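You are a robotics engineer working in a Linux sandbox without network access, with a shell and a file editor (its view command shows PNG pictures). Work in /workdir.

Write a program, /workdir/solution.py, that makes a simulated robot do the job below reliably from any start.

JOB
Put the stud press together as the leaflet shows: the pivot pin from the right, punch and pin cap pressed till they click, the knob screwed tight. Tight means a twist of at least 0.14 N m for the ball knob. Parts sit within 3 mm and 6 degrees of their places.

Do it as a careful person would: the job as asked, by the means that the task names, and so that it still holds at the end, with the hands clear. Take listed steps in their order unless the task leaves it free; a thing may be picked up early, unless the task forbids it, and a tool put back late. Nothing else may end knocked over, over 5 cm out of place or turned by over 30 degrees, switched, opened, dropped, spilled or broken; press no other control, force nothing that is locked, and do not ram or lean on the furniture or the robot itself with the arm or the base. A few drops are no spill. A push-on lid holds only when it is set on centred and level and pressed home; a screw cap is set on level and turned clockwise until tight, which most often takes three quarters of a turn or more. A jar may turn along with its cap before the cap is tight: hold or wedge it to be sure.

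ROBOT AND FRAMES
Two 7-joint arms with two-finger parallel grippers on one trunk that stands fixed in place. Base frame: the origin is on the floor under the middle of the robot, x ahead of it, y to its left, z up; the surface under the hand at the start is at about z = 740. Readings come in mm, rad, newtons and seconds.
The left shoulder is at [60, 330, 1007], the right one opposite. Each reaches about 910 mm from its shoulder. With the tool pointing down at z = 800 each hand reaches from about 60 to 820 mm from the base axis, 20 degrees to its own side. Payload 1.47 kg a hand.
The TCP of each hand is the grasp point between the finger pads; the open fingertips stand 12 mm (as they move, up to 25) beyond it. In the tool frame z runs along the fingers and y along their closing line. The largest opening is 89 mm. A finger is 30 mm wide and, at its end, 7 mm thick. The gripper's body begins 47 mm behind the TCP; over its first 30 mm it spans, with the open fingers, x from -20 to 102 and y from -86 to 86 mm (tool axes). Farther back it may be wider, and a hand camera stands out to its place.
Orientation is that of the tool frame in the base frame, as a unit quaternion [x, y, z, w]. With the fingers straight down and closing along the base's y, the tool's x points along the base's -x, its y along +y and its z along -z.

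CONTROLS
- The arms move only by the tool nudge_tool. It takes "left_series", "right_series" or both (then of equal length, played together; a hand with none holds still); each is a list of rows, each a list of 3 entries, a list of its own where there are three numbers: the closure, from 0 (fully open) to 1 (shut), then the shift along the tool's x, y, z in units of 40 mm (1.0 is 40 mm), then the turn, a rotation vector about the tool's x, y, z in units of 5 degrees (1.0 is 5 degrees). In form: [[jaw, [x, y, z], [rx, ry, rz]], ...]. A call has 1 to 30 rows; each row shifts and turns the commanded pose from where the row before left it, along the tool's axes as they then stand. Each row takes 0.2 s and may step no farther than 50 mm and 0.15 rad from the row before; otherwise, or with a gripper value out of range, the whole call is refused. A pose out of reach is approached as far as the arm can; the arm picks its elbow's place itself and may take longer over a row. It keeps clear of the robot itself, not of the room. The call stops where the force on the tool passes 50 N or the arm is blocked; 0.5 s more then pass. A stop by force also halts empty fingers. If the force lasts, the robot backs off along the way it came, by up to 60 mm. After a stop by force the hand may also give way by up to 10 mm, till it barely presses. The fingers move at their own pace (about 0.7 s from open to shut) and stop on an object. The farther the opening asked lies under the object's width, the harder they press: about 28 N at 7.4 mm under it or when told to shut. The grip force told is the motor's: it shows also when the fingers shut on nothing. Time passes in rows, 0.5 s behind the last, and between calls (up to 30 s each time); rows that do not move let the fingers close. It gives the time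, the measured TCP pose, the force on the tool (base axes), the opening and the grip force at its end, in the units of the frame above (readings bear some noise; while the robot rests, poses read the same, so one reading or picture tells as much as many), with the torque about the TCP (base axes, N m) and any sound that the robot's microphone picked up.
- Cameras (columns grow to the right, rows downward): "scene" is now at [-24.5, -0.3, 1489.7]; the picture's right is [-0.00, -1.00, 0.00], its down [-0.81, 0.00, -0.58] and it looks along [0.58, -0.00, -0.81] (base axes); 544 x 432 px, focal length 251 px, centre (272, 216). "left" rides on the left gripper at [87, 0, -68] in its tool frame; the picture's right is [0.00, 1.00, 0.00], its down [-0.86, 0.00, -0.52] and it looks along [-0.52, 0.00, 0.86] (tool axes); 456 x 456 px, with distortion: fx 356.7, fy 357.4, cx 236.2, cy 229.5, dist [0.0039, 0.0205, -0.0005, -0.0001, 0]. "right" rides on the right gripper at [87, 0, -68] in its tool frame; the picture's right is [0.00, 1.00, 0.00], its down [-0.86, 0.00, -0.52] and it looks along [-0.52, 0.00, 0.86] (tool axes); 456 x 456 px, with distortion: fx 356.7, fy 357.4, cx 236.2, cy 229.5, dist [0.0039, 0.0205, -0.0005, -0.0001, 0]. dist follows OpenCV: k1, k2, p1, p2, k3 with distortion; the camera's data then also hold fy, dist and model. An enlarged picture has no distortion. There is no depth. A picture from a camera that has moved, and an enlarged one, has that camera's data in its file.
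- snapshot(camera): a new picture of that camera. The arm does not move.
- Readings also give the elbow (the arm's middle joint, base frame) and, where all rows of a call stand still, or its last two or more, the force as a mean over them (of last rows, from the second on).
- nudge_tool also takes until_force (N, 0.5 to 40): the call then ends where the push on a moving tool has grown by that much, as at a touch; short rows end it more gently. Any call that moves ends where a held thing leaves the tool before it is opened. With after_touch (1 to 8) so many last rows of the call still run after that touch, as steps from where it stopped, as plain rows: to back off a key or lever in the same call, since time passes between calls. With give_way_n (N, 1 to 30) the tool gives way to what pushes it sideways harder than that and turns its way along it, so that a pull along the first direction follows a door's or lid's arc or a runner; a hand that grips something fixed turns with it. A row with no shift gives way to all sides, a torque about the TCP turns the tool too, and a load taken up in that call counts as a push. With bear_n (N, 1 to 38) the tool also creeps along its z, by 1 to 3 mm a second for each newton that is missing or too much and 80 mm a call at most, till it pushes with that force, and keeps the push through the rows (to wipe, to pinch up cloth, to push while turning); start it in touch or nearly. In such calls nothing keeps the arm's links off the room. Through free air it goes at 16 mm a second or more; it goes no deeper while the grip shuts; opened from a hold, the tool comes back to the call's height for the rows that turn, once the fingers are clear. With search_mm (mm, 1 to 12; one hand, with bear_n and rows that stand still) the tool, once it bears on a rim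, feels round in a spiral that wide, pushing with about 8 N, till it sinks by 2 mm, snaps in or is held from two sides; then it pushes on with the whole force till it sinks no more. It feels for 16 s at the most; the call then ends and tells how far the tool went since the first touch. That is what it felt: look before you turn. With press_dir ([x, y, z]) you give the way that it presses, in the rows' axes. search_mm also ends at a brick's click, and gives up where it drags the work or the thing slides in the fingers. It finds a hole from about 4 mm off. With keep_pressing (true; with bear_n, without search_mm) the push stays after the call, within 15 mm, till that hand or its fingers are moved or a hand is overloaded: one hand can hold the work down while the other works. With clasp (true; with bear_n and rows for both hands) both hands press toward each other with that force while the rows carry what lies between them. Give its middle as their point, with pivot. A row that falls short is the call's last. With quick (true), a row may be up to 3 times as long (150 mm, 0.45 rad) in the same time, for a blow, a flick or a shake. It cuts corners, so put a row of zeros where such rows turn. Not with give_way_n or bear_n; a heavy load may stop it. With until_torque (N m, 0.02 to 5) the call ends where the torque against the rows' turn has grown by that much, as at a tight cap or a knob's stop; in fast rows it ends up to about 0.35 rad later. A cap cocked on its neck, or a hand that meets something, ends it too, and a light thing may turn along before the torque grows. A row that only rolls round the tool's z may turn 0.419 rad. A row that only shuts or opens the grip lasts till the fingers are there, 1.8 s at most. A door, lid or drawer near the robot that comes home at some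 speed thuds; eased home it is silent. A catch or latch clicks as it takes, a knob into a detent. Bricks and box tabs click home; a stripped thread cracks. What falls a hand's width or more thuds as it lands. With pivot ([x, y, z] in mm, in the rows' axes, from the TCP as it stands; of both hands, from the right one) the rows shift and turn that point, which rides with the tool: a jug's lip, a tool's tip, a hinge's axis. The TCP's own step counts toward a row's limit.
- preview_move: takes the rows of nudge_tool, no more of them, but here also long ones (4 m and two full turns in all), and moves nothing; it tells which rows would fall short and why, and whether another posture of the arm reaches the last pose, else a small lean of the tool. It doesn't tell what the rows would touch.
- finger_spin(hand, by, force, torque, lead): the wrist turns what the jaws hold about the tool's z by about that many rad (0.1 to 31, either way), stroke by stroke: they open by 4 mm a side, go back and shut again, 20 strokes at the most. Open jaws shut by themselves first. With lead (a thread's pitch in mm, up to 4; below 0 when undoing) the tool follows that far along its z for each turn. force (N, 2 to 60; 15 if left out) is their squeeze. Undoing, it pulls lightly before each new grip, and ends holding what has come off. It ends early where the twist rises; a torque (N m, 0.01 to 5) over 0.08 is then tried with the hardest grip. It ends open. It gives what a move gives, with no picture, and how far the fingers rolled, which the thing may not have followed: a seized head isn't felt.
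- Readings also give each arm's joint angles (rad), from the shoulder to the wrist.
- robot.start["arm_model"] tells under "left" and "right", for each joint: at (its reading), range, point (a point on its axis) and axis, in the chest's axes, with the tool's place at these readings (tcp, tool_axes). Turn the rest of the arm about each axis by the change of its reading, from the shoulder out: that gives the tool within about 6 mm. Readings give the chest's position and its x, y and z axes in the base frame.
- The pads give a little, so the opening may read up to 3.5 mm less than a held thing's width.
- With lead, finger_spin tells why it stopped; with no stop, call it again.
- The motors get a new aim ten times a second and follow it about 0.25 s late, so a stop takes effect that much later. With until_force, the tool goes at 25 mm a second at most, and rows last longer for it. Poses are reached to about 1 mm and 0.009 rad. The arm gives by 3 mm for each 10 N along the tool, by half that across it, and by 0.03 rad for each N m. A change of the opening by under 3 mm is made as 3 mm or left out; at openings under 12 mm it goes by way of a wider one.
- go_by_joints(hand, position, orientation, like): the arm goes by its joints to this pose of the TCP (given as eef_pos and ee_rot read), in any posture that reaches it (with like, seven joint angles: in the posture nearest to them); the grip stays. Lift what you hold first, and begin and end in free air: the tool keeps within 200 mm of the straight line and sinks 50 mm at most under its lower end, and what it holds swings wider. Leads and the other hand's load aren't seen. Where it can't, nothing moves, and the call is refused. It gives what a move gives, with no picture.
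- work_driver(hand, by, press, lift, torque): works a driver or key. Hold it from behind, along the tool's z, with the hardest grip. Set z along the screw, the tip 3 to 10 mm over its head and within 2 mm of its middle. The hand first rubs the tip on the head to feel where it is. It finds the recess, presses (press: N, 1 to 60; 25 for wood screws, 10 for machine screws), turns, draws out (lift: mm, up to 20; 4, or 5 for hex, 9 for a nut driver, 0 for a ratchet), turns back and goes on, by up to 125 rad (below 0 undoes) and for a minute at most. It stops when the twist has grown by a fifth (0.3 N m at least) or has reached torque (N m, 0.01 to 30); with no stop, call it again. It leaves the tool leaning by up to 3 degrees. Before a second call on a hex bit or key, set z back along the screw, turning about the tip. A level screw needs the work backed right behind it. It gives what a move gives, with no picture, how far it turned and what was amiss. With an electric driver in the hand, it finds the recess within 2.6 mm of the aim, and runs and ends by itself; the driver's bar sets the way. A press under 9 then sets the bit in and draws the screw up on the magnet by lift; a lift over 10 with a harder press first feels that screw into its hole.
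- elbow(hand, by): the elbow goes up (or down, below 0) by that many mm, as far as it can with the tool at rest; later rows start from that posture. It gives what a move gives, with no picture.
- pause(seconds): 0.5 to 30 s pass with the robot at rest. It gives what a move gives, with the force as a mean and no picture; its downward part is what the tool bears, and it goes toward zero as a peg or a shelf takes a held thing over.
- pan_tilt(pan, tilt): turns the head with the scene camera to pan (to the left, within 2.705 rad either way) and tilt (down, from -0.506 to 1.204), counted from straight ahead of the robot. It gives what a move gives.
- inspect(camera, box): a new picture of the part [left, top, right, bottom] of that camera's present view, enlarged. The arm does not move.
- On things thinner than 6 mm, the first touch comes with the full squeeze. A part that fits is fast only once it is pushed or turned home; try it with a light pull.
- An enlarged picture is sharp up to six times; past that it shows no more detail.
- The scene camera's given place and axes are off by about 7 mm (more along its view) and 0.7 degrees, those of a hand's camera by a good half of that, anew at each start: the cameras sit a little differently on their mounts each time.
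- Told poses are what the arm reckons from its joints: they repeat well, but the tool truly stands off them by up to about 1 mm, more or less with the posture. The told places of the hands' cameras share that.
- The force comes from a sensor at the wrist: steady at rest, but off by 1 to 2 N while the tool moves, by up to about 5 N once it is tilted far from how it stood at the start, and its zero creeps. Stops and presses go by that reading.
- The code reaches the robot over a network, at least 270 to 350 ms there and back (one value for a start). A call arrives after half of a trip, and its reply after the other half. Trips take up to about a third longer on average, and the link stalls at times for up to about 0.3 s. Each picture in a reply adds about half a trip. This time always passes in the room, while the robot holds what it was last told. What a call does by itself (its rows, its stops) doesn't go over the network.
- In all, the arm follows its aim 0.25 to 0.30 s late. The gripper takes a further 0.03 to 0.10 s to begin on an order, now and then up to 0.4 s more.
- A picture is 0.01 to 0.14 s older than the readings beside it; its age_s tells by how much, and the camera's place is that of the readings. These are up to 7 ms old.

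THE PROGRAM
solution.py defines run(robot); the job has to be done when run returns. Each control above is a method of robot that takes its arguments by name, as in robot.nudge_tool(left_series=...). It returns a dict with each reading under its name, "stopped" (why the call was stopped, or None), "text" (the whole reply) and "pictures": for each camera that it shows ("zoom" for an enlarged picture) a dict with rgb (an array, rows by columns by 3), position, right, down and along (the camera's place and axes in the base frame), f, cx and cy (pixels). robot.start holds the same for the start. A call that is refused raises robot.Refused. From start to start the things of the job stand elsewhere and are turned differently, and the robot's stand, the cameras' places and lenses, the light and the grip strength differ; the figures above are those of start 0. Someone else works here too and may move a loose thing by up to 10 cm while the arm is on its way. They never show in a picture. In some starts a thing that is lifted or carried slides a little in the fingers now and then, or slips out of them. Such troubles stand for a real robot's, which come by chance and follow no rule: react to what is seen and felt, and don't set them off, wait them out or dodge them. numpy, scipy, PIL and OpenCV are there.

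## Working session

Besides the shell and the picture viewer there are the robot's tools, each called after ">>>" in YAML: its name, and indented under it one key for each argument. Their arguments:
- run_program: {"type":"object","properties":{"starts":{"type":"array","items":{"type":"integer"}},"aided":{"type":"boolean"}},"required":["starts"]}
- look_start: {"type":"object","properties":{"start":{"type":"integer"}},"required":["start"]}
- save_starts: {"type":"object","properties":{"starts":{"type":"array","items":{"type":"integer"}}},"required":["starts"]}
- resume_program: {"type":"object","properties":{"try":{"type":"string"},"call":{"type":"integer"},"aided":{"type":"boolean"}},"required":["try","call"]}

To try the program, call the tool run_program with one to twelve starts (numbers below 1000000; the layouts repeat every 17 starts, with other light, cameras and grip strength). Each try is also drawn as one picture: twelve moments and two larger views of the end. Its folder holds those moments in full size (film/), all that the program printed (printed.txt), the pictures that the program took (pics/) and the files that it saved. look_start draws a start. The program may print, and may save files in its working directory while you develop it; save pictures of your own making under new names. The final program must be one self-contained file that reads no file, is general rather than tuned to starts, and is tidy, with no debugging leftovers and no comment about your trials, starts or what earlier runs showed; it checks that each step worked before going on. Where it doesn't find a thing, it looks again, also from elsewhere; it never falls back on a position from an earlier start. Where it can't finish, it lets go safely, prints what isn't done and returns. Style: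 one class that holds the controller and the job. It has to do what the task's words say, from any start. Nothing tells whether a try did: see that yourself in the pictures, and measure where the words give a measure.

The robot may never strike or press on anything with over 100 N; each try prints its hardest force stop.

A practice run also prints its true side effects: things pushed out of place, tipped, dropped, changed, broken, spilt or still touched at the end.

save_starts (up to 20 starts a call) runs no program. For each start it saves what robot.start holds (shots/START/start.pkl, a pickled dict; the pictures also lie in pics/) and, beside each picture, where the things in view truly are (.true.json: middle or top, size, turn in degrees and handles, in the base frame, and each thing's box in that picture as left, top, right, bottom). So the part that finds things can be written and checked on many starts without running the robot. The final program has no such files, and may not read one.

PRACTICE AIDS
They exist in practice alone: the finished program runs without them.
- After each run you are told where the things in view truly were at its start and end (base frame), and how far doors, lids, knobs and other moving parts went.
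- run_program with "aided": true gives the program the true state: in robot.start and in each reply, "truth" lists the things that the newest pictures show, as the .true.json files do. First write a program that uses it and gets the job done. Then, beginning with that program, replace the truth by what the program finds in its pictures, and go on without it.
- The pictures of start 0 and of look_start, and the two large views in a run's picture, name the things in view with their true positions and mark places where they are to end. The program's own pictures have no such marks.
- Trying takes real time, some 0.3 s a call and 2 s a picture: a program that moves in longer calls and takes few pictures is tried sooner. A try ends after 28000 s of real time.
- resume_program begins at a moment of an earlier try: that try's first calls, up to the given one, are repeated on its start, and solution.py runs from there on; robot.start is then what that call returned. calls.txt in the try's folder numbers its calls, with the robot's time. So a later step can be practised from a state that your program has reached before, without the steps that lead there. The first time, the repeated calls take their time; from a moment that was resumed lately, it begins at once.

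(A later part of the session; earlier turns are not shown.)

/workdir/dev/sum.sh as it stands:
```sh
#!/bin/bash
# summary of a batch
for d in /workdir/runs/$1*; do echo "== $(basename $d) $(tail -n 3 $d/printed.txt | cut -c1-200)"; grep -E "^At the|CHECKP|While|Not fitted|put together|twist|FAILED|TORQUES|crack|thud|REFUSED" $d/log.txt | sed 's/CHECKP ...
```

>>> run_program:
  starts: [87,93,94,99,101]
  aided: true

```text
start 87: the program ran to its end; ended at 1021 s after 512 calls; force stops 0; side effects: none; picture: runs/051_start87/film.png
truly, at the start (base frame, mm): cup die middle [400.0, -185.0, 791.0], turned -90.0 degrees; return spring middle [352.0, 231.0, 762.0], turned -166.0 degrees; press ram middle [461.0, 131.0, 797.0], turned -64.0 degrees; press lever middle [500.0, -122.0, 765.0], turned -85.0 degrees; pivot pin middle [510.0, -185.0, 777.0], turned 90.0 degrees; stud punch middle [455.0, -185.0, 792.0], turned -90.0 degrees; pin cap middle [401.0, 187.0, 756.0], turned -108.0 degrees; ball knob middle [304.0, 104.0, 768.0], turned 15.0 degrees; press frame middle [430.0, 10.0, 857.0], turned -90.0 degrees; press board middle [425.0, 10.0, 765.0], turned -90.0 degrees; yellow t-shirt middle [360.0, -377.0, 766.0], its own corners (two of the hem, then the upper outer ends) [[416.0, -332.0, 760.0], [413.0, -364.0, 745.0], [357.0, -349.0, 745.0], [414.0, -481.0, 745.0]], the middle of its top edge [326.0, -393.0, 748.0], 23% lying open; folded teal t-shirt middle [435.0, 386.0, 770.0], turned -89.0 degrees; folded teal t-shirt middle [441.0, 391.0, 750.0], turned -91.0 degrees; stud press leaflet middle [700.0, 260.0, 873.0], turned -85.0 degrees; shirt tray middle [470.0, -385.0, 760.0], turned -90.0 degrees
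truly, at the end (base frame, mm): return spring middle [421.0, 12.0, 920.0], turned -15.0 degrees; press ram middle [420.0, 11.0, 895.0], turned -96.0 degrees; press lever middle [375.0, 12.0, 958.0], turned -90.0 degrees; pivot pin middle [458.0, 8.0, 954.0], turned -1.0 degrees; pin cap middle [459.0, 33.0, 953.0], turned -1.0 degrees; ball knob middle [293.0, 12.0, 980.0], turned 51.0 degrees; yellow t-shirt middle [360.0, -377.0, 766.0], its own corners (two of the hem, then the upper outer ends) [[416.0, -332.0, 760.0], [413.0, -364.0, 745.0], [357.0, -349.0, 745.0], [414.0, -481.0, 745.0]], the middle of its top edge [326.0, -393.0, 748.0], 23% lying open; folded teal t-shirt middle [435.0, 386.0, 770.0], turned -89.0 degrees; folded teal t-shirt middle [441.0, 391.0, 750.0], turned -91.0 degrees; shirt tray middle [470.0, -385.0, 760.0], turned -90.0 degrees; address label middle [533.0, -635.0, 815.0], turned -90.0 degrees; red t-shirt middle [585.0, -378.0, 767.0], its own corners (two of the hem, then the upper outer ends) [[674.0, -358.0, 746.0], [604.0, -299.0, 759.0], [530.0, -290.0, 755.0], [620.0, -479.0, 745.0]], the middle of its top edge [478.0, -345.0, 758.0], 24% lying open

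start 93: the program ran to its end; ended at 1022 s after 516 calls; force stops 0; side effects: none; picture: runs/051_start93/film.png
truly, at the start (base frame, mm): cup die middle [400.0, -185.0, 791.0], turned -90.0 degrees; return spring middle [534.0, 112.0, 762.0], turned -76.0 degrees; press ram middle [233.0, 60.0, 751.0], turned 114.0 degrees; press lever middle [345.0, -120.0, 765.0], turned -99.0 degrees; pivot pin middle [510.0, -185.0, 777.0], turned 90.0 degrees; stud punch middle [455.0, -185.0, 792.0], turned -90.0 degrees; pin cap middle [434.0, 246.0, 756.0], turned 65.0 degrees; ball knob middle [313.0, 158.0, 768.0], turned 165.0 degrees; press frame middle [430.0, 10.0, 857.0], turned -90.0 degrees; press board middle [425.0, 10.0, 765.0], turned -90.0 degrees; yellow t-shirt middle [360.0, -377.0, 766.0], its own corners (two of the hem, then the upper outer ends) [[416.0, -332.0, 760.0], [413.0, -364.0, 745.0], [357.0, -349.0, 745.0], [414.0, -481.0, 745.0]], the middle of its top edge [326.0, -393.0, 748.0], 23% lying open; folded teal t-shirt middle [435.0, 386.0, 770.0], turned -89.0 degrees; shirt tray middle [470.0, -385.0, 760.0], turned -90.0 degrees; folded teal t-shirt middle [441.0, 391.0, 750.0], turned -91.0 degrees
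truly, at the end (base frame, mm): return spring middle [421.0, 9.0, 920.0], turned 165.0 degrees; press ram middle [421.0, 8.0, 895.0], turned -81.0 degrees; press lever middle [376.0, 8.0, 958.0], turned -90.0 degrees; pivot pin middle [459.0, 7.0, 954.0], turned 0.0 degrees; pin cap middle [459.0, 31.0, 954.0], turned -180.0 degrees; ball knob middle [294.0, 8.0, 980.0], turned 151.0 degrees; yellow t-shirt middle [360.0, -377.0, 766.0], its own corners (two of the hem, then the upper outer ends) [[416.0, -332.0, 760.0], [413.0, -364.0, 745.0], [357.0, -349.0, 745.0], [414.0, -481.0, 745.0]], the middle of its top edge [326.0, -393.0, 748.0], 23% lying open; folded teal t-shirt middle [435.0, 386.0, 770.0], turned -89.0 degrees; folded teal t-shirt middle [441.0, 391.0, 750.0], turned -91.0 degrees; shirt tray middle [470.0, -385.0, 760.0], turned -90.0 degrees; address label middle [533.0, -635.0, 815.0], turned -90.0 degrees; red t-shirt middle [585.0, -378.0, 767.0], its own corners (two of the hem, then the upper outer ends) [[674.0, -358.0, 746.0], [604.0, -299.0, 759.0], [530.0, -290.0, 755.0], [620.0, -479.0, 745.0]], the middle of its top edge [478.0, -345.0, 758.0], 24% lying open

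start 94: the program ran to its end; ended at 1335 s after 745 calls; force stops 0; side effects: press lever is still touched; picture: runs/051_start94/film.png
truly, at the start (base frame, mm): cup die middle [400.0, -135.0, 791.0], turned -90.0 degrees; return spring middle [309.0, 245.0, 762.0], turned -35.0 degrees; press ram middle [612.0, 200.0, 782.0], turned 156.0 degrees; press lever middle [426.0, -55.0, 765.0], turned -90.0 degrees; pivot pin middle [510.0, -135.0, 777.0], turned 90.0 degrees; stud punch middle [455.0, -135.0, 792.0], turned -90.0 degrees; pin cap middle [373.0, 218.0, 756.0], turned 91.0 degrees; ball knob middle [296.0, 159.0, 768.0], turned 26.0 degrees; press frame middle [430.0, 60.0, 857.0], turned -90.0 degrees; folded teal t-shirt middle [435.0, 436.0, 770.0], turned -89.0 degrees; press board middle [425.0, 60.0, 765.0], turned -90.0 degrees; yellow t-shirt middle [360.0, -327.0, 766.0], its own corners (two of the hem, then the upper outer ends) [[416.0, -282.0, 760.0], [413.0, -314.0, 745.0], [357.0, -299.0, 745.0], [414.0, -431.0, 745.0]], the middle of its top edge [326.0, -343.0, 748.0], 23% lying open; folded teal t-shirt middle [441.0, 441.0, 750.0], turned -91.0 degrees; shirt tray middle [470.0, -335.0, 760.0], turned -90.0 degrees; red t-shirt middle [585.0, -328.0, 767.0], its own corners (two of the hem, then the upper outer ends) [[674.0, -308.0, 746.0], [604.0, -249.0, 759.0], [530.0, -240.0, 755.0], [620.0, -429.0, 745.0]], the middle of its top edge [478.0, -295.0, 758.0], 24% lying open; stud press leaflet middle [737.0, 343.0, 873.0], turned -99.0 degrees
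truly, at the end (base frame, mm): cup die middle [421.0, 58.0, 801.0], turned -45.0 degrees; return spring middle [421.0, 59.0, 920.0], turned -138.0 degrees; press ram middle [421.0, 59.0, 895.0], turned 78.0 degrees; press lever middle [223.0, 72.0, 755.0], turned -98.0 degrees; pivot pin middle [432.0, -50.0, 756.0], turned -116.0 degrees; stud punch middle [421.0, 59.0, 845.0], turned 0.0 degrees; pin cap middle [394.0, 159.0, 756.0], turned 92.0 degrees; ball knob middle [296.0, 159.0, 768.0], turned 26.0 degrees; folded teal t-shirt middle [435.0, 436.0, 770.0], turned -89.0 degrees; yellow t-shirt middle [360.0, -327.0, 766.0], its own corners (two of the hem, then the upper outer ends) [[416.0, -282.0, 760.0], [413.0, -314.0, 745.0], [357.0, -299.0, 745.0], [414.0, -431.0, 745.0]], the middle of its top edge [326.0, -343.0, 748.0], 23% lying open; folded teal t-shirt middle [441.0, 441.0, 750.0], turned -91.0 degrees; address label middle [533.0, -585.0, 815.0], turned -90.0 degrees; shirt tray middle [470.0, -335.0, 760.0], turned -90.0 degrees; brown mailer left inner wall middle [365.0, -631.0, 741.0], turned to 0.0 degrees (shut 90.0, open 0.0); red t-shirt middle [585.0, -328.0, 767.0], its own corners (two of the hem, then the upper outer ends) [[674.0, -308.0, 746.0], [604.0, -249.0, 759.0], [530.0, -240.0, 755.0], [620.0, -429.0, 745.0]], the middle of its top edge [478.0, -295.0, 758.0], 24% lying open; label feeder middle [576.0, -585.0, 777.0], turned -90.0 degrees
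truly, parts that move: brown mailer left inner wall turns from 90 (shut) to 0 (open) degrees: 0 at the start, 0 to 0 on the way, 0 at the end; brown mailer left front ear turns from 90 (shut) to 0 (open) degrees: -0 at the start, -0 to -0 on the way, -0 at the end; brown mailer left wall top turns from 90 (shut) to 0 (open) degrees: 0 at the start, 0 to 0 on the way, 0 at the end; brown mailer left outer wall turns from 90 (shut) to 0 (open) degrees: -0 at the start, -0 to -0 on the way, -0 at the end

start 99: the program ran to its end; ended at 1234 s after 629 calls; force stops 0; side effects: none; picture: runs/051_start99/film.png
truly, at the start (base frame, mm): cup die middle [500.0, -235.0, 791.0], turned -90.0 degrees; return spring middle [532.0, 55.0, 762.0], turned -90.0 degrees; press ram middle [680.0, -50.0, 788.0], turned -31.0 degrees; press lever middle [527.0, -155.0, 765.0], turned -90.0 degrees; pivot pin middle [610.0, -235.0, 777.0], turned 90.0 degrees; stud punch middle [555.0, -235.0, 792.0], turned -90.0 degrees; pin cap middle [352.0, 127.0, 747.0], turned 54.0 degrees; ball knob middle [459.0, 92.0, 768.0], turned 16.0 degrees; press frame middle [530.0, -40.0, 857.0], turned -90.0 degrees; folded teal t-shirt middle [535.0, 336.0, 770.0], turned -89.0 degrees; folded teal t-shirt middle [541.0, 342.0, 750.0], turned -91.0 degrees; press board middle [525.0, -40.0, 765.0], turned -90.0 degrees; yellow t-shirt middle [460.0, -427.0, 766.0], its own corners (two of the hem, then the upper outer ends) [[516.0, -382.0, 760.0], [514.0, -414.0, 745.0], [457.0, -399.0, 745.0], [514.0, -531.0, 745.0]], the middle of its top edge [426.0, -443.0, 748.0], 23% lying open; shirt tray middle [570.0, -435.0, 760.0], turned -90.0 degrees; stud press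 leaflet middle [821.0, 223.0, 873.0], turned -93.0 degrees
truly, at the end (base frame, mm): return spring middle [519.0, -42.0, 920.0], turned -132.0 degrees; press ram middle [519.0, -42.0, 895.0], turned 170.0 degrees; press lever middle [473.0, -43.0, 958.0], turned -89.0 degrees; pin cap middle [556.0, -19.0, 954.0], turned 1.0 degrees; ball knob middle [391.0, -44.0, 980.0], turned -9.0 degrees; yellow t-shirt middle [460.0, -427.0, 766.0], its own corners (two of the hem, then the upper outer ends) [[516.0, -382.0, 760.0], [514.0, -414.0, 745.0], [457.0, -399.0, 745.0], [514.0, -531.0, 745.0]], the middle of its top edge [426.0, -443.0, 748.0], 23% lying open; folded teal t-shirt middle [535.0, 336.0, 770.0], turned -89.0 degrees; folded teal t-shirt middle [541.0, 342.0, 750.0], turned -91.0 degrees; shirt tray middle [570.0, -435.0, 760.0], turned -90.0 degrees
truly, parts that move: brown mailer left inner wall turns from 90 (shut) to 0 (open) degrees: 0 at the start, 0 to 0 on the way, 0 at the end; brown mailer left wall top turns from 90 (shut) to 0 (open) degrees: 0 at the start, 0 to 0 on the way, 0 at the end; brown mailer left outer wall turns from 90 (shut) to 0 (open) degrees: -0 at the start, -0 to -0 on the way, -0 at the end

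start 101: the program ran to its end; ended at 968 s after 477 calls; force stops 0; side effects: none; picture: runs/051_start101/film.png
truly, at the start (base frame, mm): cup die middle [400.0, -185.0, 791.0], turned -90.0 degrees; return spring middle [333.0, 228.0, 762.0], turned -100.0 degrees; press ram middle [484.0, 196.0, 797.0], turned 158.0 degrees; press lever middle [426.0, -105.0, 765.0], turned -90.0 degrees; pivot pin middle [510.0, -185.0, 777.0], turned 90.0 degrees; stud punch middle [455.0, -185.0, 792.0], turned -90.0 degrees; pin cap middle [396.0, 224.0, 756.0], turned -143.0 degrees; ball knob middle [406.0, 158.0, 768.0], turned -155.0 degrees; folded teal t-shirt middle [435.0, 386.0, 770.0], turned -89.0 degrees; press frame middle [430.0, 10.0, 857.0], turned -90.0 degrees; folded teal t-shirt middle [441.0, 391.0, 750.0], turned -91.0 degrees; stud press leaflet middle [697.0, 270.0, 873.0], turned -88.0 degrees; press board middle [425.0, 10.0, 765.0], turned -90.0 degrees; yellow t-shirt middle [360.0, -377.0, 766.0], its own corners (two of the hem, then the upper outer ends) [[416.0, -332.0, 760.0], [413.0, -364.0, 745.0], [357.0, -349.0, 745.0], [414.0, -481.0, 745.0]], the middle of its top edge [326.0, -393.0, 748.0], 23% lying open; shirt tray middle [470.0, -385.0, 760.0], turned -90.0 degrees
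truly, at the end (base frame, mm): return spring middle [420.0, 9.0, 920.0], turned -77.0 degrees; press ram middle [420.0, 9.0, 895.0], turned 21.0 degrees; press lever middle [375.0, 9.0, 958.0], turned -90.0 degrees; pin cap middle [458.0, 31.0, 954.0], turned 0.0 degrees; ball knob middle [293.0, 9.0, 980.0], turned 177.0 degrees; yellow t-shirt middle [360.0, -377.0, 766.0], its own corners (two of the hem, then the upper outer ends) [[416.0, -332.0, 760.0], [413.0, -364.0, 745.0], [357.0, -349.0, 745.0], [414.0, -481.0, 745.0]], the middle of its top edge [326.0, -393.0, 748.0], 23% lying open; folded teal t-shirt middle [435.0, 386.0, 770.0], turned -89.0 degrees; folded teal t-shirt middle [441.0, 391.0, 750.0], turned -91.0 degrees; shirt tray middle [470.0, -385.0, 760.0], turned -90.0 degrees; address label middle [533.0, -635.0, 815.0], turned -90.0 degrees; red t-shirt middle [585.0, -378.0, 767.0], its own corners (two of the hem, then the upper outer ends) [[674.0, -358.0, 746.0], [604.0, -299.0, 759.0], [530.0, -290.0, 755.0], [620.0, -479.0, 745.0]], the middle of its top edge [478.0, -345.0, 758.0], 24% lying open
```

```bash
cd /workdir; dev/sum.sh 051; awk '/CHECKPOINT punch/{f=1} f' runs/051_start94/log.txt | grep -v inspect | cut -c1-215 | head -120
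```

```text
== 051_start101 
die@95;spring@137;#155REF;ram@201;punch@279;lever@365;cap@419;#462 spin: the twist at the wrist rose to the torque asked for;The knob stands a twist of 0.23 N m.;knob@472;The stud press is put together.; MB  667
== 051_start87 
die@94;#115REF;#116REF;spring@140;#156REF;ram@191;#240REF;#242REF;#242REF;punch@277;lever@392;cap@445;#491 spin: the twist at the wrist rose to the torque asked for;The knob stands a twist of 0.23 N m.;knob@502;The stud press is put together.; MB  668
== 051_start93 
die@96;spring@140;ram@195;punch@304;lever@399;cap@456;#500 spin: the twist at the wrist rose to the torque asked for;The knob stands a twist of 0.25 N m.;knob@512;The stud press is put together.; MB  658
== 051_start94 
die@97;spring@138;ram@195;punch@277;#335 t587 go_by r [-16.5, -132.1, 164.8] w 0.0 F [-0.0, -2.1, -0.5]  ('dq', 0.53, [0.5, 0.2, -0.3, 2.2, 1.1, 1.5, 1.4]) heard: thud | stopped (right hand): the ;At the lever: the pin slipped out.;At the lever: the right hand finds no room for the pin.;At the lever: the right hand finds no room for the pin.;At the lever: the right hand finds no room for the pin.;#542 t965 nudge l [-32.6, -2.6, 231.4] w 24.5 F [0.0, 0.1, -0.1]   heard: thud;At the lever: the pin slipped out.;lever@592;At the cap: the right hand finds no room for the pin.;At the cap: the right hand finds no room for the pin.;At the cap: the right hand finds no room for the pin.;At the cap: the right hand finds no room for the pin.;At the cap: the right hand finds no room for the pin.;At the cap: the right hand finds no room for the pin.;Not fitted: cap, knob.; MB  708
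== 051_start99 
die@92;At the spring: the left hand missed the spring.;spring@186;#203REF;#203REF;#208REF;#209REF;ram@249;punch@332;lever@460;At the cap: the left hand missed the cap.;cap@566;#610 spin: the twist at the wrist rose to the torque asked for;The knob stands a twist of 0.25 N m.;knob@621;The stud press is put together.; MB  716
CHECKPOINT punch 277 741 cpu 116 MB 666
#278 t491 go_by l [-82.3, 165.0, 439.9] w 38.9 F [0.2, 0.0, -0.4]  ('dq', 0.04, [0.9, -0.7, -0.2, 2.0, -0.4, 1.7, -0.9]) 
#279 t494 go_by l [-73.9, 361.7, 374.2] w 38.9 F [0.1, -0.1, -0.1]  ('dq', 0.04, [1.5, -1.3, -0.7, 2.0, -0.8, 2.2, -2.4]) 
#280 t496 go_by r [-71.9, 6.2, 112.1] w 29.2 F [-0.5, -1.1, -0.3]  ('dq', 0.02, [0.6, 0.8, 0.9, 2.3, -2.0, 2.0, 2.7]) 
#281 t498 go_by r [-76.9, -30.4, 256.0] w 29.2 F [-0.1, -1.3, 0.4]  ('dq', 0.01, [0.9, 0.4, 0.7, 2.3, -1.7, 2.0, 1.9]) 
#282 t500 go_by r [-54.5, -143.7, 426.5] w 29.2 F [0.2, -1.0, 0.4]  ('dq', 0.1, [0.9, -0.0, 0.4, 2.2, -1.4, 2.1, 0.8]) 
#283 t502 go_by r [-69.9, -298.0, 504.2] w 29.2 F [-0.1, -0.7, 0.5]  ('dq', 0.06, [1.1, -0.5, 0.0, 2.2, -1.2, 2.1, -0.2]) 
#284 t504 go_by r [-82.1, -429.8, 475.5] w 29.2 F [-0.2, -0.3, 0.6]  ('dq', 0.07, [1.2, -0.9, -0.3, 2.1, -1.0, 2.1, -1.3]) 
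#285 t507 go_by r [-75.9, -484.2, 373.1] w 29.2 F [-0.3, -0.4, 0.3]  ('dq', 0.04, [1.5, -1.3, -0.7, 2.0, -0.8, 2.2, -2.4]) 
  M28 frame s at [-0.1, -1.7, -0.0] ax [-0.0, 0.0, 1.0] d [-0.0, -1.4, 0.0] 0.0 r-f 0.0 ev [0.81] sh  ('true', [10.0, -1.0, 108.0], 0)
#287 t511 nudge l [-74.2, 361.7, 373.3] w 23.9 F [0.2, 0.0, -0.3]   
#288 t512 go_by l [-74.2, 361.3, 463.3] w 23.9 F [-0.1, 0.2, -0.3]  ('dq', 0.03, [1.5, -1.0, -0.6, 1.7, -0.7, 2.3, -2.5]) 
#289 t514 go_by l [-52.6, 190.0, 481.1] w 23.9 F [0.1, 0.0, -0.1]  ('dq', 0.01, [1.4, -0.7, -0.5, 1.7, -0.5, 1.9, -1.7]) 
#290 t516 go_by l [-25.3, 28.9, 408.1] w 23.9 F [-0.1, -0.1, -0.3]  ('dq', 0.01, [1.3, -0.3, -0.4, 1.8, -0.3, 1.5, -0.9]) 
#291 t518 go_by l [0.2, -80.3, 263.4] w 23.9 F [0.2, 0.0, -0.5]  ('dq', 0.06, [1.2, 0.0, -0.4, 1.9, -0.1, 1.2, -0.1]) 
#292 t520 go_by l [14.9, -114.8, 81.8] w 23.9 F [-0.0, 0.2, -0.5]  ('dq', 0.02, [1.0, 0.4, -0.2, 1.9, 0.1, 0.8, 0.7]) 
  M29 lever l at [89.8, -115.1, 10.1] ax [0.002, -0.003, -1.0] d [-0.1, -0.1, -0.1] 0.2 r-f 0.1 ev [0.49] sh [0.88] ('true', [7.0, -115.0, 16.0], 0)
#295 t523 nudge l [14.9, -114.5, 62.2] w 23.9 F [-0.0, 0.1, -0.3]   
#296 t526 nudge l [14.3, -114.5, 27.1] w 23.9 F [-0.0, 0.1, -0.3] {'until_force': 7}  
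#297 t527 nudge l [14.4, -114.5, 27.4] w 12.1 F [-0.3, 0.6, 0.6]   
#298 t529 nudge l [14.3, -113.9, 82.2] w 12.1 F [-0.1, 0.2, -2.0]   
#299 t530 go_by l [14.5, -113.5, 172.9] w 12.1 F [0.1, -0.3, -1.8]  ('dq', 0.02, [1.0, 0.3, -0.2, 1.9, 0.1, 1.0, 0.8]) 
#300 t532 go_by l [-36.9, -1.8, 297.5] w 12.1 F [0.1, 0.1, -1.4]  ('dq', 0.01, [0.9, -0.2, -0.2, 2.0, -0.0, 1.3, 0.7]) 
#301 t533 nudge l [-37.4, -1.9, 271.6] w 12.1 F [-0.0, 0.2, -1.9]   
#302 t536 go_by r [-116.4, -364.9, 391.1] w 29.2 F [-0.4, -0.5, -0.0]  ('dq', 0.03, [1.3, -1.1, -0.6, 2.1, -0.4, 1.9, -1.4]) 
#303 t538 go_by r [-127.2, -250.6, 383.2] w 29.2 F [-0.5, -0.5, -0.2]  ('dq', 0.03, [1.0, -0.8, -0.5, 2.2, 0.1, 1.6, -0.5]) 
#304 t540 go_by r [-86.8, -169.5, 355.2] w 29.2 F [-0.6, -0.7, -0.5]  ('dq', 0.04, [0.8, -0.6, -0.4, 2.3, 0.5, 1.3, 0.4]) 
#305 t542 go_by r [-4.9, -151.0, 296.6] w 29.2 F [-0.7, -1.0, -0.3]  ('dq', 0.02, [0.6, -0.4, -0.4, 2.4, 0.9, 1.0, 1.4]) 
  M30 lever srl at [38.2, -1.1, 253.7] ax [-0.005, -0.034, -0.999] d [0.6, 0.5, -0.6] 1.7 r-f 0.2 ev [0.09, 0.24, 0.25] sh [0.76, 0.8, 0.86] ('true', [-45.0, -1.0, 260.0], 0)
#311 t549 nudge l [-38.3, -2.7, 252.3] w 12.1 F [-0.0, 0.1, -1.6]   
  M31 lever srl at [36.9, -1.3, 236.6] ax [0.04, 0.002, -0.999] d [-0.4, 0.2, -1.5] 2.2 r-f 0.6 ev [0.09, 0.08, 0.19] sh [0.9, 0.63, 0.78] ('true', [-46.0, -2.0, 237.0], 4)
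#315 t553 nudge l [-36.6, -3.6, 252.8] w 12.1 F [0.1, 0.1, -1.7]   
#316 t555 nudge l [-69.8, -3.5, 253.4] w 12.1 F [-0.0, 0.2, -1.6]   
#317 t556 nudge l [-69.6, -2.7, 226.5] w 12.1 F [-0.2, 0.1, -1.6]   
  M32 lever srl at [4.9, -1.4, 207.9] ax [0.028, 0.013, -1.0] d [0.0, -0.4, -2.1] 1.8 r-f 0.7 ev [0.09, 0.19, 0.23] sh [0.93, 0.88, 0.88] ('true', [-79.0, -2.0, 211.0], 2)
#321 t565 nudge l [-35.8, -2.5, 228.1] w 12.1 F [-0.9, 0.0, -1.6] {'until_force': 2.5}  stopped in row 23 (left hand): the force on the tool changed by as much as was asked; the commanded pose now lies on the row's 
  M33 lever srl at [38.0, -1.1, 207.5] ax [0.006, 0.002, -1.0] d [-0.2, 0.0, -0.4] 0.2 r-f 0.3 ev [0.14, 0.1, 0.21] sh [0.93, 0.7, 0.78] ('true', [-45.0, -2.0, 213.0], 1)
#325 t570 nudge l [-35.2, -3.0, 226.8] w 12.1 F [-0.2, 0.1, -1.6]   
#326 t573 nudge r [-4.8, -151.1, 296.5] w 32.0 F [-0.8, -0.8, -0.3]   
#327 t575 go_by r [90.1, -194.7, 122.6] w 32.0 F [-0.3, -0.1, 0.2]  ('dq', 0.1, [0.8, 0.2, -0.4, 2.1, 0.1, 0.9, 1.4]) 
  M34 pin r at [89.3, -193.9, 41.2] ax [-0.003, 0.004, -1.0] d [-0.8, 1.1, 0.0] 0.3 r-f 0.1 ev [0.4] sh [0.91] ('true', [90.0, -195.0, 28.0], 180)
#329 t577 nudge r [88.9, -194.7, 101.8] w 32.0 F [-0.3, -0.4, 0.1]   
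#330 t579 nudge r [89.5, -194.1, 67.5] w 32.0 F [-0.3, -0.2, 0.3] {'until_force': 7}  
#331 t580 nudge r [89.3, -194.1, 67.5] w 19.6 F [-0.5, -0.4, 0.6]   
#332 t582 nudge r [89.1, -194.7, 122.3] w 19.6 F [-0.3, -0.4, -0.5]   
#333 t584 go_by r [89.3, -194.3, 212.4] w 19.6 F [-0.4, -0.3, -0.3]  ('dq', 0.02, [0.8, 0.1, -0.4, 2.0, 0.0, 1.1, 1.4]) 
#334 t586 go_by r [-15.8, -152.4, 152.6] w 19.6 F [-0.4, -0.9, -0.8]  ('dq', 0.05, [0.6, 0.2, -0.4, 2.2, 0.8, 1.4, 1.4]) 
#335 t587 go_by r [-16.5, -132.1, 164.8] w 0.0 F [-0.0, -2.1, -0.5]  ('dq', 0.53, [0.5, 0.2, -0.3, 2.2, 1.1, 1.5, 1.4]) heard: thud | stopped (right hand): the held thing left the tool; the commanded pose is now the
#336 t590 go_by r [89.7, -193.3, 212.7] w 0.0 F [-0.4, -0.4, 0.1]  ('dq', 0.13, [0.7, 0.1, -0.3, 2.0, 0.0, 1.1, 1.4]) 
  M35 frame s at [0.0, -1.6, -0.0] ax [-0.0, 0.0, 1.0] d [0.1, 0.1, 0.0] 0.0 r-f 0.0 ev [0.82] sh  ('true', [10.0, -1.0, 108.0], 0)
At the lever: the pin slipped out.
#338 t592 nudge r [89.6, -193.7, 212.5] w 12.1 F [-0.3, -0.5, 0.2]   
#339 t595 nudge r [90.0, -193.9, 257.3] w 12.1 F [-0.3, -0.3, -0.1] {'until_force': 12}  
#340 t598 nudge l [-35.0, -3.2, 266.1] w 12.1 F [-0.1, 0.3, -1.8] {'until_force': 8}  
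#341 t600 go_by r [18.1, -234.1, 365.4] w 12.1 F [0.0, -0.0, 0.3]  ('dq', 0.04, [0.8, -0.3, -0.3, 1.9, -0.2, 1.5, 0.5]) 
#342 t602 go_by r [-42.8, -312.4, 425.0] w 12.1 F [-0.5, -0.5, 0.3]  ('dq', 0.06, [1.0, -0.6, -0.4, 1.9, -0.4, 1.7, -0.5]) 
#343 t605 go_by r [-78.4, -406.0, 428.9] w 12.1 F [-0.4, -0.2, 0.3]  ('dq', 0.05, [1.2, -0.9, -0.5, 2.0, -0.6, 1.9, -1.4]) 
#344 t607 go_by r [-75.7, -484.1, 372.9] w 12.1 F [-0.4, -0.2, 0.2]  ('dq', 0.1, [1.4, -1.2, -0.7, 2.0, -0.8, 2.1, -2.4]) 
#345 t609 go_by l [-61.1, 69.5, 358.5] w 12.1 F [-0.0, 0.0, -1.6]  ('dq', 0.06, [1.0, -0.4, -0.3, 2.0, -0.2, 1.5, -0.1]) 
#346 t611 go_by l [-80.1, 166.5, 413.0] w 12.1 F [-0.1, 0.2, -1.5]  ('dq', 0.01, [1.2, -0.7, -0.4, 2.0, -0.4, 1.7, -0.8]) 
#347 t613 go_by l [-85.4, 271.3, 418.5] w 12.1 F [-0.2, 0.1, -1.4]  ('dq', 0.04, [1.3, -1.0, -0.5, 2.0, -0.6, 2.0, -1.6]) 
#348 t615 go_by l [-73.8, 361.4, 373.8] w 12.1 F [-0.1, -0.1, -1.6]  ('dq', 0.08, [1.4, -1.2, -0.7, 2.0, -0.8, 2.1, -2.4]) 
  M36 frame s at [-0.0, -1.7, -0.0] ax [-0.0, 0.0, 1.0] d [-0.1, -0.1, -0.0] 0.0 r-f 0.0 ev [0.8] sh  ('true', [10.0, -1.0, 108.0], 0)
#354 t621 go_by r [-29.7, -150.4, 339.7] w 12.1 F [-0.2, -0.3, 0.3]  ('dq', 0.03, [2.3, -0.8, -1.2, 1.7, -0.5, 1.8, -2.0]) 
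#360 t627 go_by r [-13.0, -153.1, 364.2] w 12.1 F [-0.4, 0.0, 0.2]  ('dq', 0.05, [2.0, -0.6, -1.0, 1.9, -0.5, 1.6, -0.5]) 
#361 t630 go_by r [10.3, -150.7, 339.6] w 12.1 F [-0.4, -0.4, 0.3]  ('dq', 0.07, [1.5, -0.4, -0.7, 2.0, -0.5, 1.3, 0.9]) 
#366 t634 go_by r [-6.3, -228.8, 374.8] w 12.1 F [-0.5, 0.0, 0.1]  ('dq', 0.01, [1.5, -0.6, -0.7, 2.0, -0.5, 1.5, 0.1]) 
#367 t637 go_by r [-25.3, -311.9, 392.7] w 12.1 F [-0.6, -0.2, 0.4]  ('dq', 0.02, [1.5, -0.9, -0.7, 2.0, -0.6, 1.7, -0.7]) 
#368 t639 go_by r [-48.0, -399.0, 392.4] w 12.1 F [-0.4, -0.2, 0.2]  ('dq', 0.03, [1.5, -1.1, -0.7, 2.0, -0.7, 2.0, -1.5]) 
#369 t641 go_by r [-76.3, -484.0, 373.3] w 12.1 F [-0.2, -0.3, 0.2]  ('dq', 0.04, [1.5, -1.3, -0.7, 2.0, -0.8, 2.2, -2.4]) 
  M37 pin srr at [-169.8, -57.9, 1.8] ax [0.295, -0.931, -0.213] d [0.0, 0.0, 0.0] 0.0 r-f 0.0 ev [0.17, 0.28, 0.18] sh  ('true', [-165.0, -70.0, -2.0], 100)
#370 t651 go_by r [-215.0, -36.6, 155.5] w 12.1 F [-0.3, 0.0, 0.4]  ('dq', 0.09, [1.8, -0.2, -0.6, 2.4, -0.2, 0.9, -1.2]) 
#373 t655 go_by r [-76.3, -484.3, 373.3] w 12.1 F [-0.1, -0.2, 0.1]  ('dq', 0.08, [1.4, -1.2, -0.7, 2.0, -0.8, 2.1, -2.4]) 
  M38 pin srrr at [-170.0, -57.6, -0.0] ax [0.297, -0.936, -0.188] d [0.0, 0.0, 0.0] 0.0 r-f 0.0 ev [0.17, 0.26, 0.19, 0.23] sh  ('true', [-165.0, -70.0, -2.0], 100)
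#374 t666 go_by l [-68.1, 271.6, 401.6] w 12.1 F [-0.0, 0.2, -1.7]  ('dq', 0.05, [1.3, -0.9, -0.6, 2.0, -0.6, 1.9, -1.7]) 
#375 t668 go_by l [-59.2, 173.9, 398.4] w 12.1 F [-0.2, 0.0, -1.6]  ('dq', 0.06, [1.3, -0.7, -0.6, 2.0, -0.4, 1.7, -0.9]) 
#376 t670 go_by l [-44.4, 79.9, 362.6] w 12.1 F [-0.1, 0.1, -1.4]  ('dq', 0.06, [1.2, -0.4, -0.5, 2.0, -0.2, 1.6, -0.1]) 
#377 t672 go_by l [-32.8, -3.1, 301.0] w 12.1 F [-0.1, 0.2, -1.3]  ('dq', 0.08, [1.1, -0.2, -0.4, 1.9, -0.0, 1.4, 0.7]) 
#379 t675 nudge l [-34.4, -2.8, 275.5] w 12.1 F [-0.3, -0.2, -1.4]   
#380 t678 go_by r [-96.0, -358.5, 376.9] w 12.1 F [-0.3, -0.5, -0.3]  ('dq', 0.04, [1.3, -1.0, -0.7, 2.1, -0.4, 1.8, -1.5]) 
#381 t680 go_by r [-102.9, -249.2, 368.2] w 12.1 F [-0.4, -0.7, -0.2]  ('dq', 0.02, [1.2, -0.8, -0.6, 2.2, -0.0, 1.5, -0.5]) 
#382 t682 go_by r [-70.5, -172.5, 346.6] w 12.1 F [-0.6, -0.6, -0.2]  ('dq', 0.05, [1.0, -0.6, -0.6, 2.3, 0.4, 1.2, 0.5]) 
#383 t684 go_by r [-3.1, -151.0, 296.5] w 12.1 F [-0.3, -0.8, -0.4]  ('dq', 0.01, [1.0, -0.5, -0.7, 2.4, 0.7, 0.9, 1.5]) 
  M39 lever srl at [39.2, -1.5, 254.9] ax [0.0, -0.023, -1.0] d [-0.1, 0.2, -0.2] 1.4 r-f 0.4 ev [0.09, 0.25, 0.25] sh [0.77, 0.75, 0.81] ('true', [-44.0, -2.0, 261.0], 1)
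#389 t691 nudge l [-35.5, -3.3, 256.3] w 12.1 F [0.1, 0.0, -1.1]   
  M40 lever srl at [38.0, -1.5, 235.0] ax [0.001, 0.01, -1.0] d [-0.1, 0.3, -0.1] 0.8 r-f 0.4 ev [0.07, 0.18, 0.23] sh [0.64, 0.9, 0.86] ('true', [-45.0, -2.0, 241.0], 2)
#393 t695 nudge l [-35.8, -3.0, 256.4] w 12.1 F [-0.2, 0.2, -1.2]   
#394 t697 nudge l [-68.9, -2.8, 256.6] w 12.1 F [-0.0, 0.2, -1.2]   
#395 t698 nudge l [-68.3, -3.1, 228.9] w 12.1 F [-0.1, 0.1, -1.3]   
  M41 lever srl at [5.4, -1.6, 208.7] ax [0.005, 0.005, -1.0] d [0.2, -0.1, 0.9] 0.3 r-f 0.0 ev [0.13, 0.2, 0.2] sh [0.69, 0.86, 0.86] ('true', [-78.0, -2.0, 214.0], 1)
#399 t707 nudge l [-35.3, -2.8, 229.5] w 12.1 F [-0.5, -1.2, -1.6] {'until_force': 2.5}  
  M42 lever srl at [38.1, -1.0, 207.8] ax [-0.008, 0.011, -1.0] d [-0.1, -0.0, -0.6] 0.6 r-f 0.5 ev [0.12, 0.11, 0.19] sh [0.91, 0.85, 0.83] ('true', [-45.0, -2.0, 214.0], 1)
#403 t712 nudge l [-35.6, -2.5, 227.0] w 12.1 F [-0.0, -0.4, -1.5]   
#404 t714 nudge r [-3.3, -151.0, 296.8] w 32.0 F [-0.5, -0.9, -0.4]   
#405 t717 go_by r [-111.0, -401.9, 658.4] w 32.0 F [-0.7, -1.5, -0.6]  ('dq', 0.23, [0.4, -0.8, -0.7, 1.9, 1.0, 1.6, 1.0]) 
#406 t719 go_by r [-176.9, -386.1, 336.7] w 32.0 F [-0.4, -1.0, -0.3]  ('dq', 0.0, [0.2, -0.8, -0.5, 2.3, 0.2, 1.9, 1.0]) 
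#407 t721 go_by r [-342.0, -526.6, 244.9] w 32.0 F [0.6, -0.9, -0.1]  ('dq', 0.0, [0.0, -0.7, -0.2, 2.8, -0.6, 2.1, 1.1]) 
#408 t723 go_by r [-168.4, -305.8, 149.9] w 32.0 F [-0.1, -0.4, 0.1]  ('dq', 0.02, [0.6, -0.6, -0.1, 2.8, -0.1, 1.3, 0.6]) 
#409 t725 go_by r [-224.2, -23.7, 199.8] w 32.0 F [-0.4, -0.6, -0.3]  ('dq', 0.01, [1.1, -0.5, 0.1, 2.8, 0.3, 0.5, 0.1]) 
#410 t726 go_by r [-243.8, -51.3, 143.6] w 32.0 F [-0.5, -0.5, -0.1]  ('dq', 0.03, [1.1, -0.5, 0.2, 2.9, 0.3, 0.4, 0.1]) 
#412 t729 go_by r [-170.3, -52.4, 74.9] w 32.0 F [-0.4, -0.5, 0.1]  ('dq', 0.01, [0.8, -0.1, 0.2, 2.6, 0.3, 0.5, -1.1]) 
  M43 pin r at [-170.2, -57.6, 0.9] ax [0.301, -0.937, -0.177] d [-0.6, -0.1, -0.0] 0.6 r-f 0.4 ev [0.28] sh [0.64] ('true', [-165.0, -70.0, -2.0], 100)
#415 t732 nudge r [-172.6, -50.0, 55.8] w 32.0 F [-0.4, -0.3, -0.0]   
#416 t734 nudge r [-174.1, -43.7, 21.6] w 32.0 F [-0.3, -0.5, -0.1] {'until_force': 7}  
#417 t736 nudge r [-174.0, -43.8, 21.8] w 20.0 F [-0.3, -0.5, 0.1]   
#418 t737 nudge r [-173.8, -44.3, 76.9] w 20.0 F [-0.4, -0.5, -0.5]   
At the lever: the right hand finds no room for the pin.
#419 t741 nudge l [-35.2, -1.9, 267.7] w 12.1 F [-0.2, -0.1, -1.7] {'until_force': 8}  
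#420 t743 go_by r [-156.3, -140.6, 49.6] w 20.0 F [-0.1, -0.3, -0.4]  ('dq', 0.2, [0.7, -0.0, 0.1, 2.6, 0.2, 0.8, -1.4]) 
#421 t745 go_by r [-169.4, -386.4, 351.3] w 20.0 F [-0.1, -0.3, 0.1]  ('dq', 0.04, [1.4, -1.3, 0.0, 2.7, -0.9, 2.1, -1.5]) 
#422 t747 go_by r [-75.5, -483.4, 373.6] w 20.0 F [-0.2, -0.4, -0.4]  ('dq', 0.04, [1.5, -1.3, -0.7, 2.0, -0.8, 2.2, -2.4]) 
#423 t749 go_by l [-57.1, 70.4, 351.5] w 12.1 F [0.1, 0.4, -1.6]  ('dq', 0.07, [1.1, -0.4, -0.4, 2.0, -0.2, 1.5, -0.1]) 
#424 t751 go_by l [-72.4, 165.4, 401.1] w 12.1 F [-0.1, 0.1, -1.9]  ('dq', 0.0, [1.3, -0.7, -0.5, 2.0, -0.4, 1.8, -0.8]) 
#425 t753 go_by l [-77.9, 267.6, 408.6] w 12.1 F [-0.3, 0.0, -1.7]  ('dq', 0.03, [1.4, -1.0, -0.6, 2.0, -0.6, 2.0, -1.6]) 
#426 t755 go_by l [-74.0, 362.2, 372.9] w 12.1 F [0.3, -0.1, -1.5]  ('dq', 0.05, [1.4, -1.3, -0.7, 2.0, -0.8, 2.2, -2.4]) 
#427 t758 go_by r [-61.4, -355.2, 401.4] w 20.0 F [-0.6, 0.0, -0.3]  ('dq', 0.05, [1.3, -0.9, -0.5, 2.1, -0.6, 1.8, -1.4]) 
#428 t760 go_by r [-50.4, -229.3, 347.0] w 20.0 F [-0.4, -0.4, -0.2]  ('dq', 0.06, [1.1, -0.6, -0.3, 2.3, -0.5, 1.4, -0.4]) 
#429 t762 go_by r [-50.8, -144.3, 226.1] w 20.0 F [-0.4, -0.2, -0.1]  ('dq', 0.02, [1.0, -0.3, -0.2, 2.4, -0.4, 1.0, 0.6]) 
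#430 t765 go_by r [-81.9, -110.0, 85.1] w 20.0 F [-0.2, 0.0, -0.2]  ('dq', 0.01, [0.9, -0.0, -0.0, 2.5, -0.3, 0.6, 1.6]) 
#432 t772 nudge r [-82.3, -109.7, 39.5] w 20.0 F [-0.4, -0.2, -0.1] {'until_force': 3}  
```

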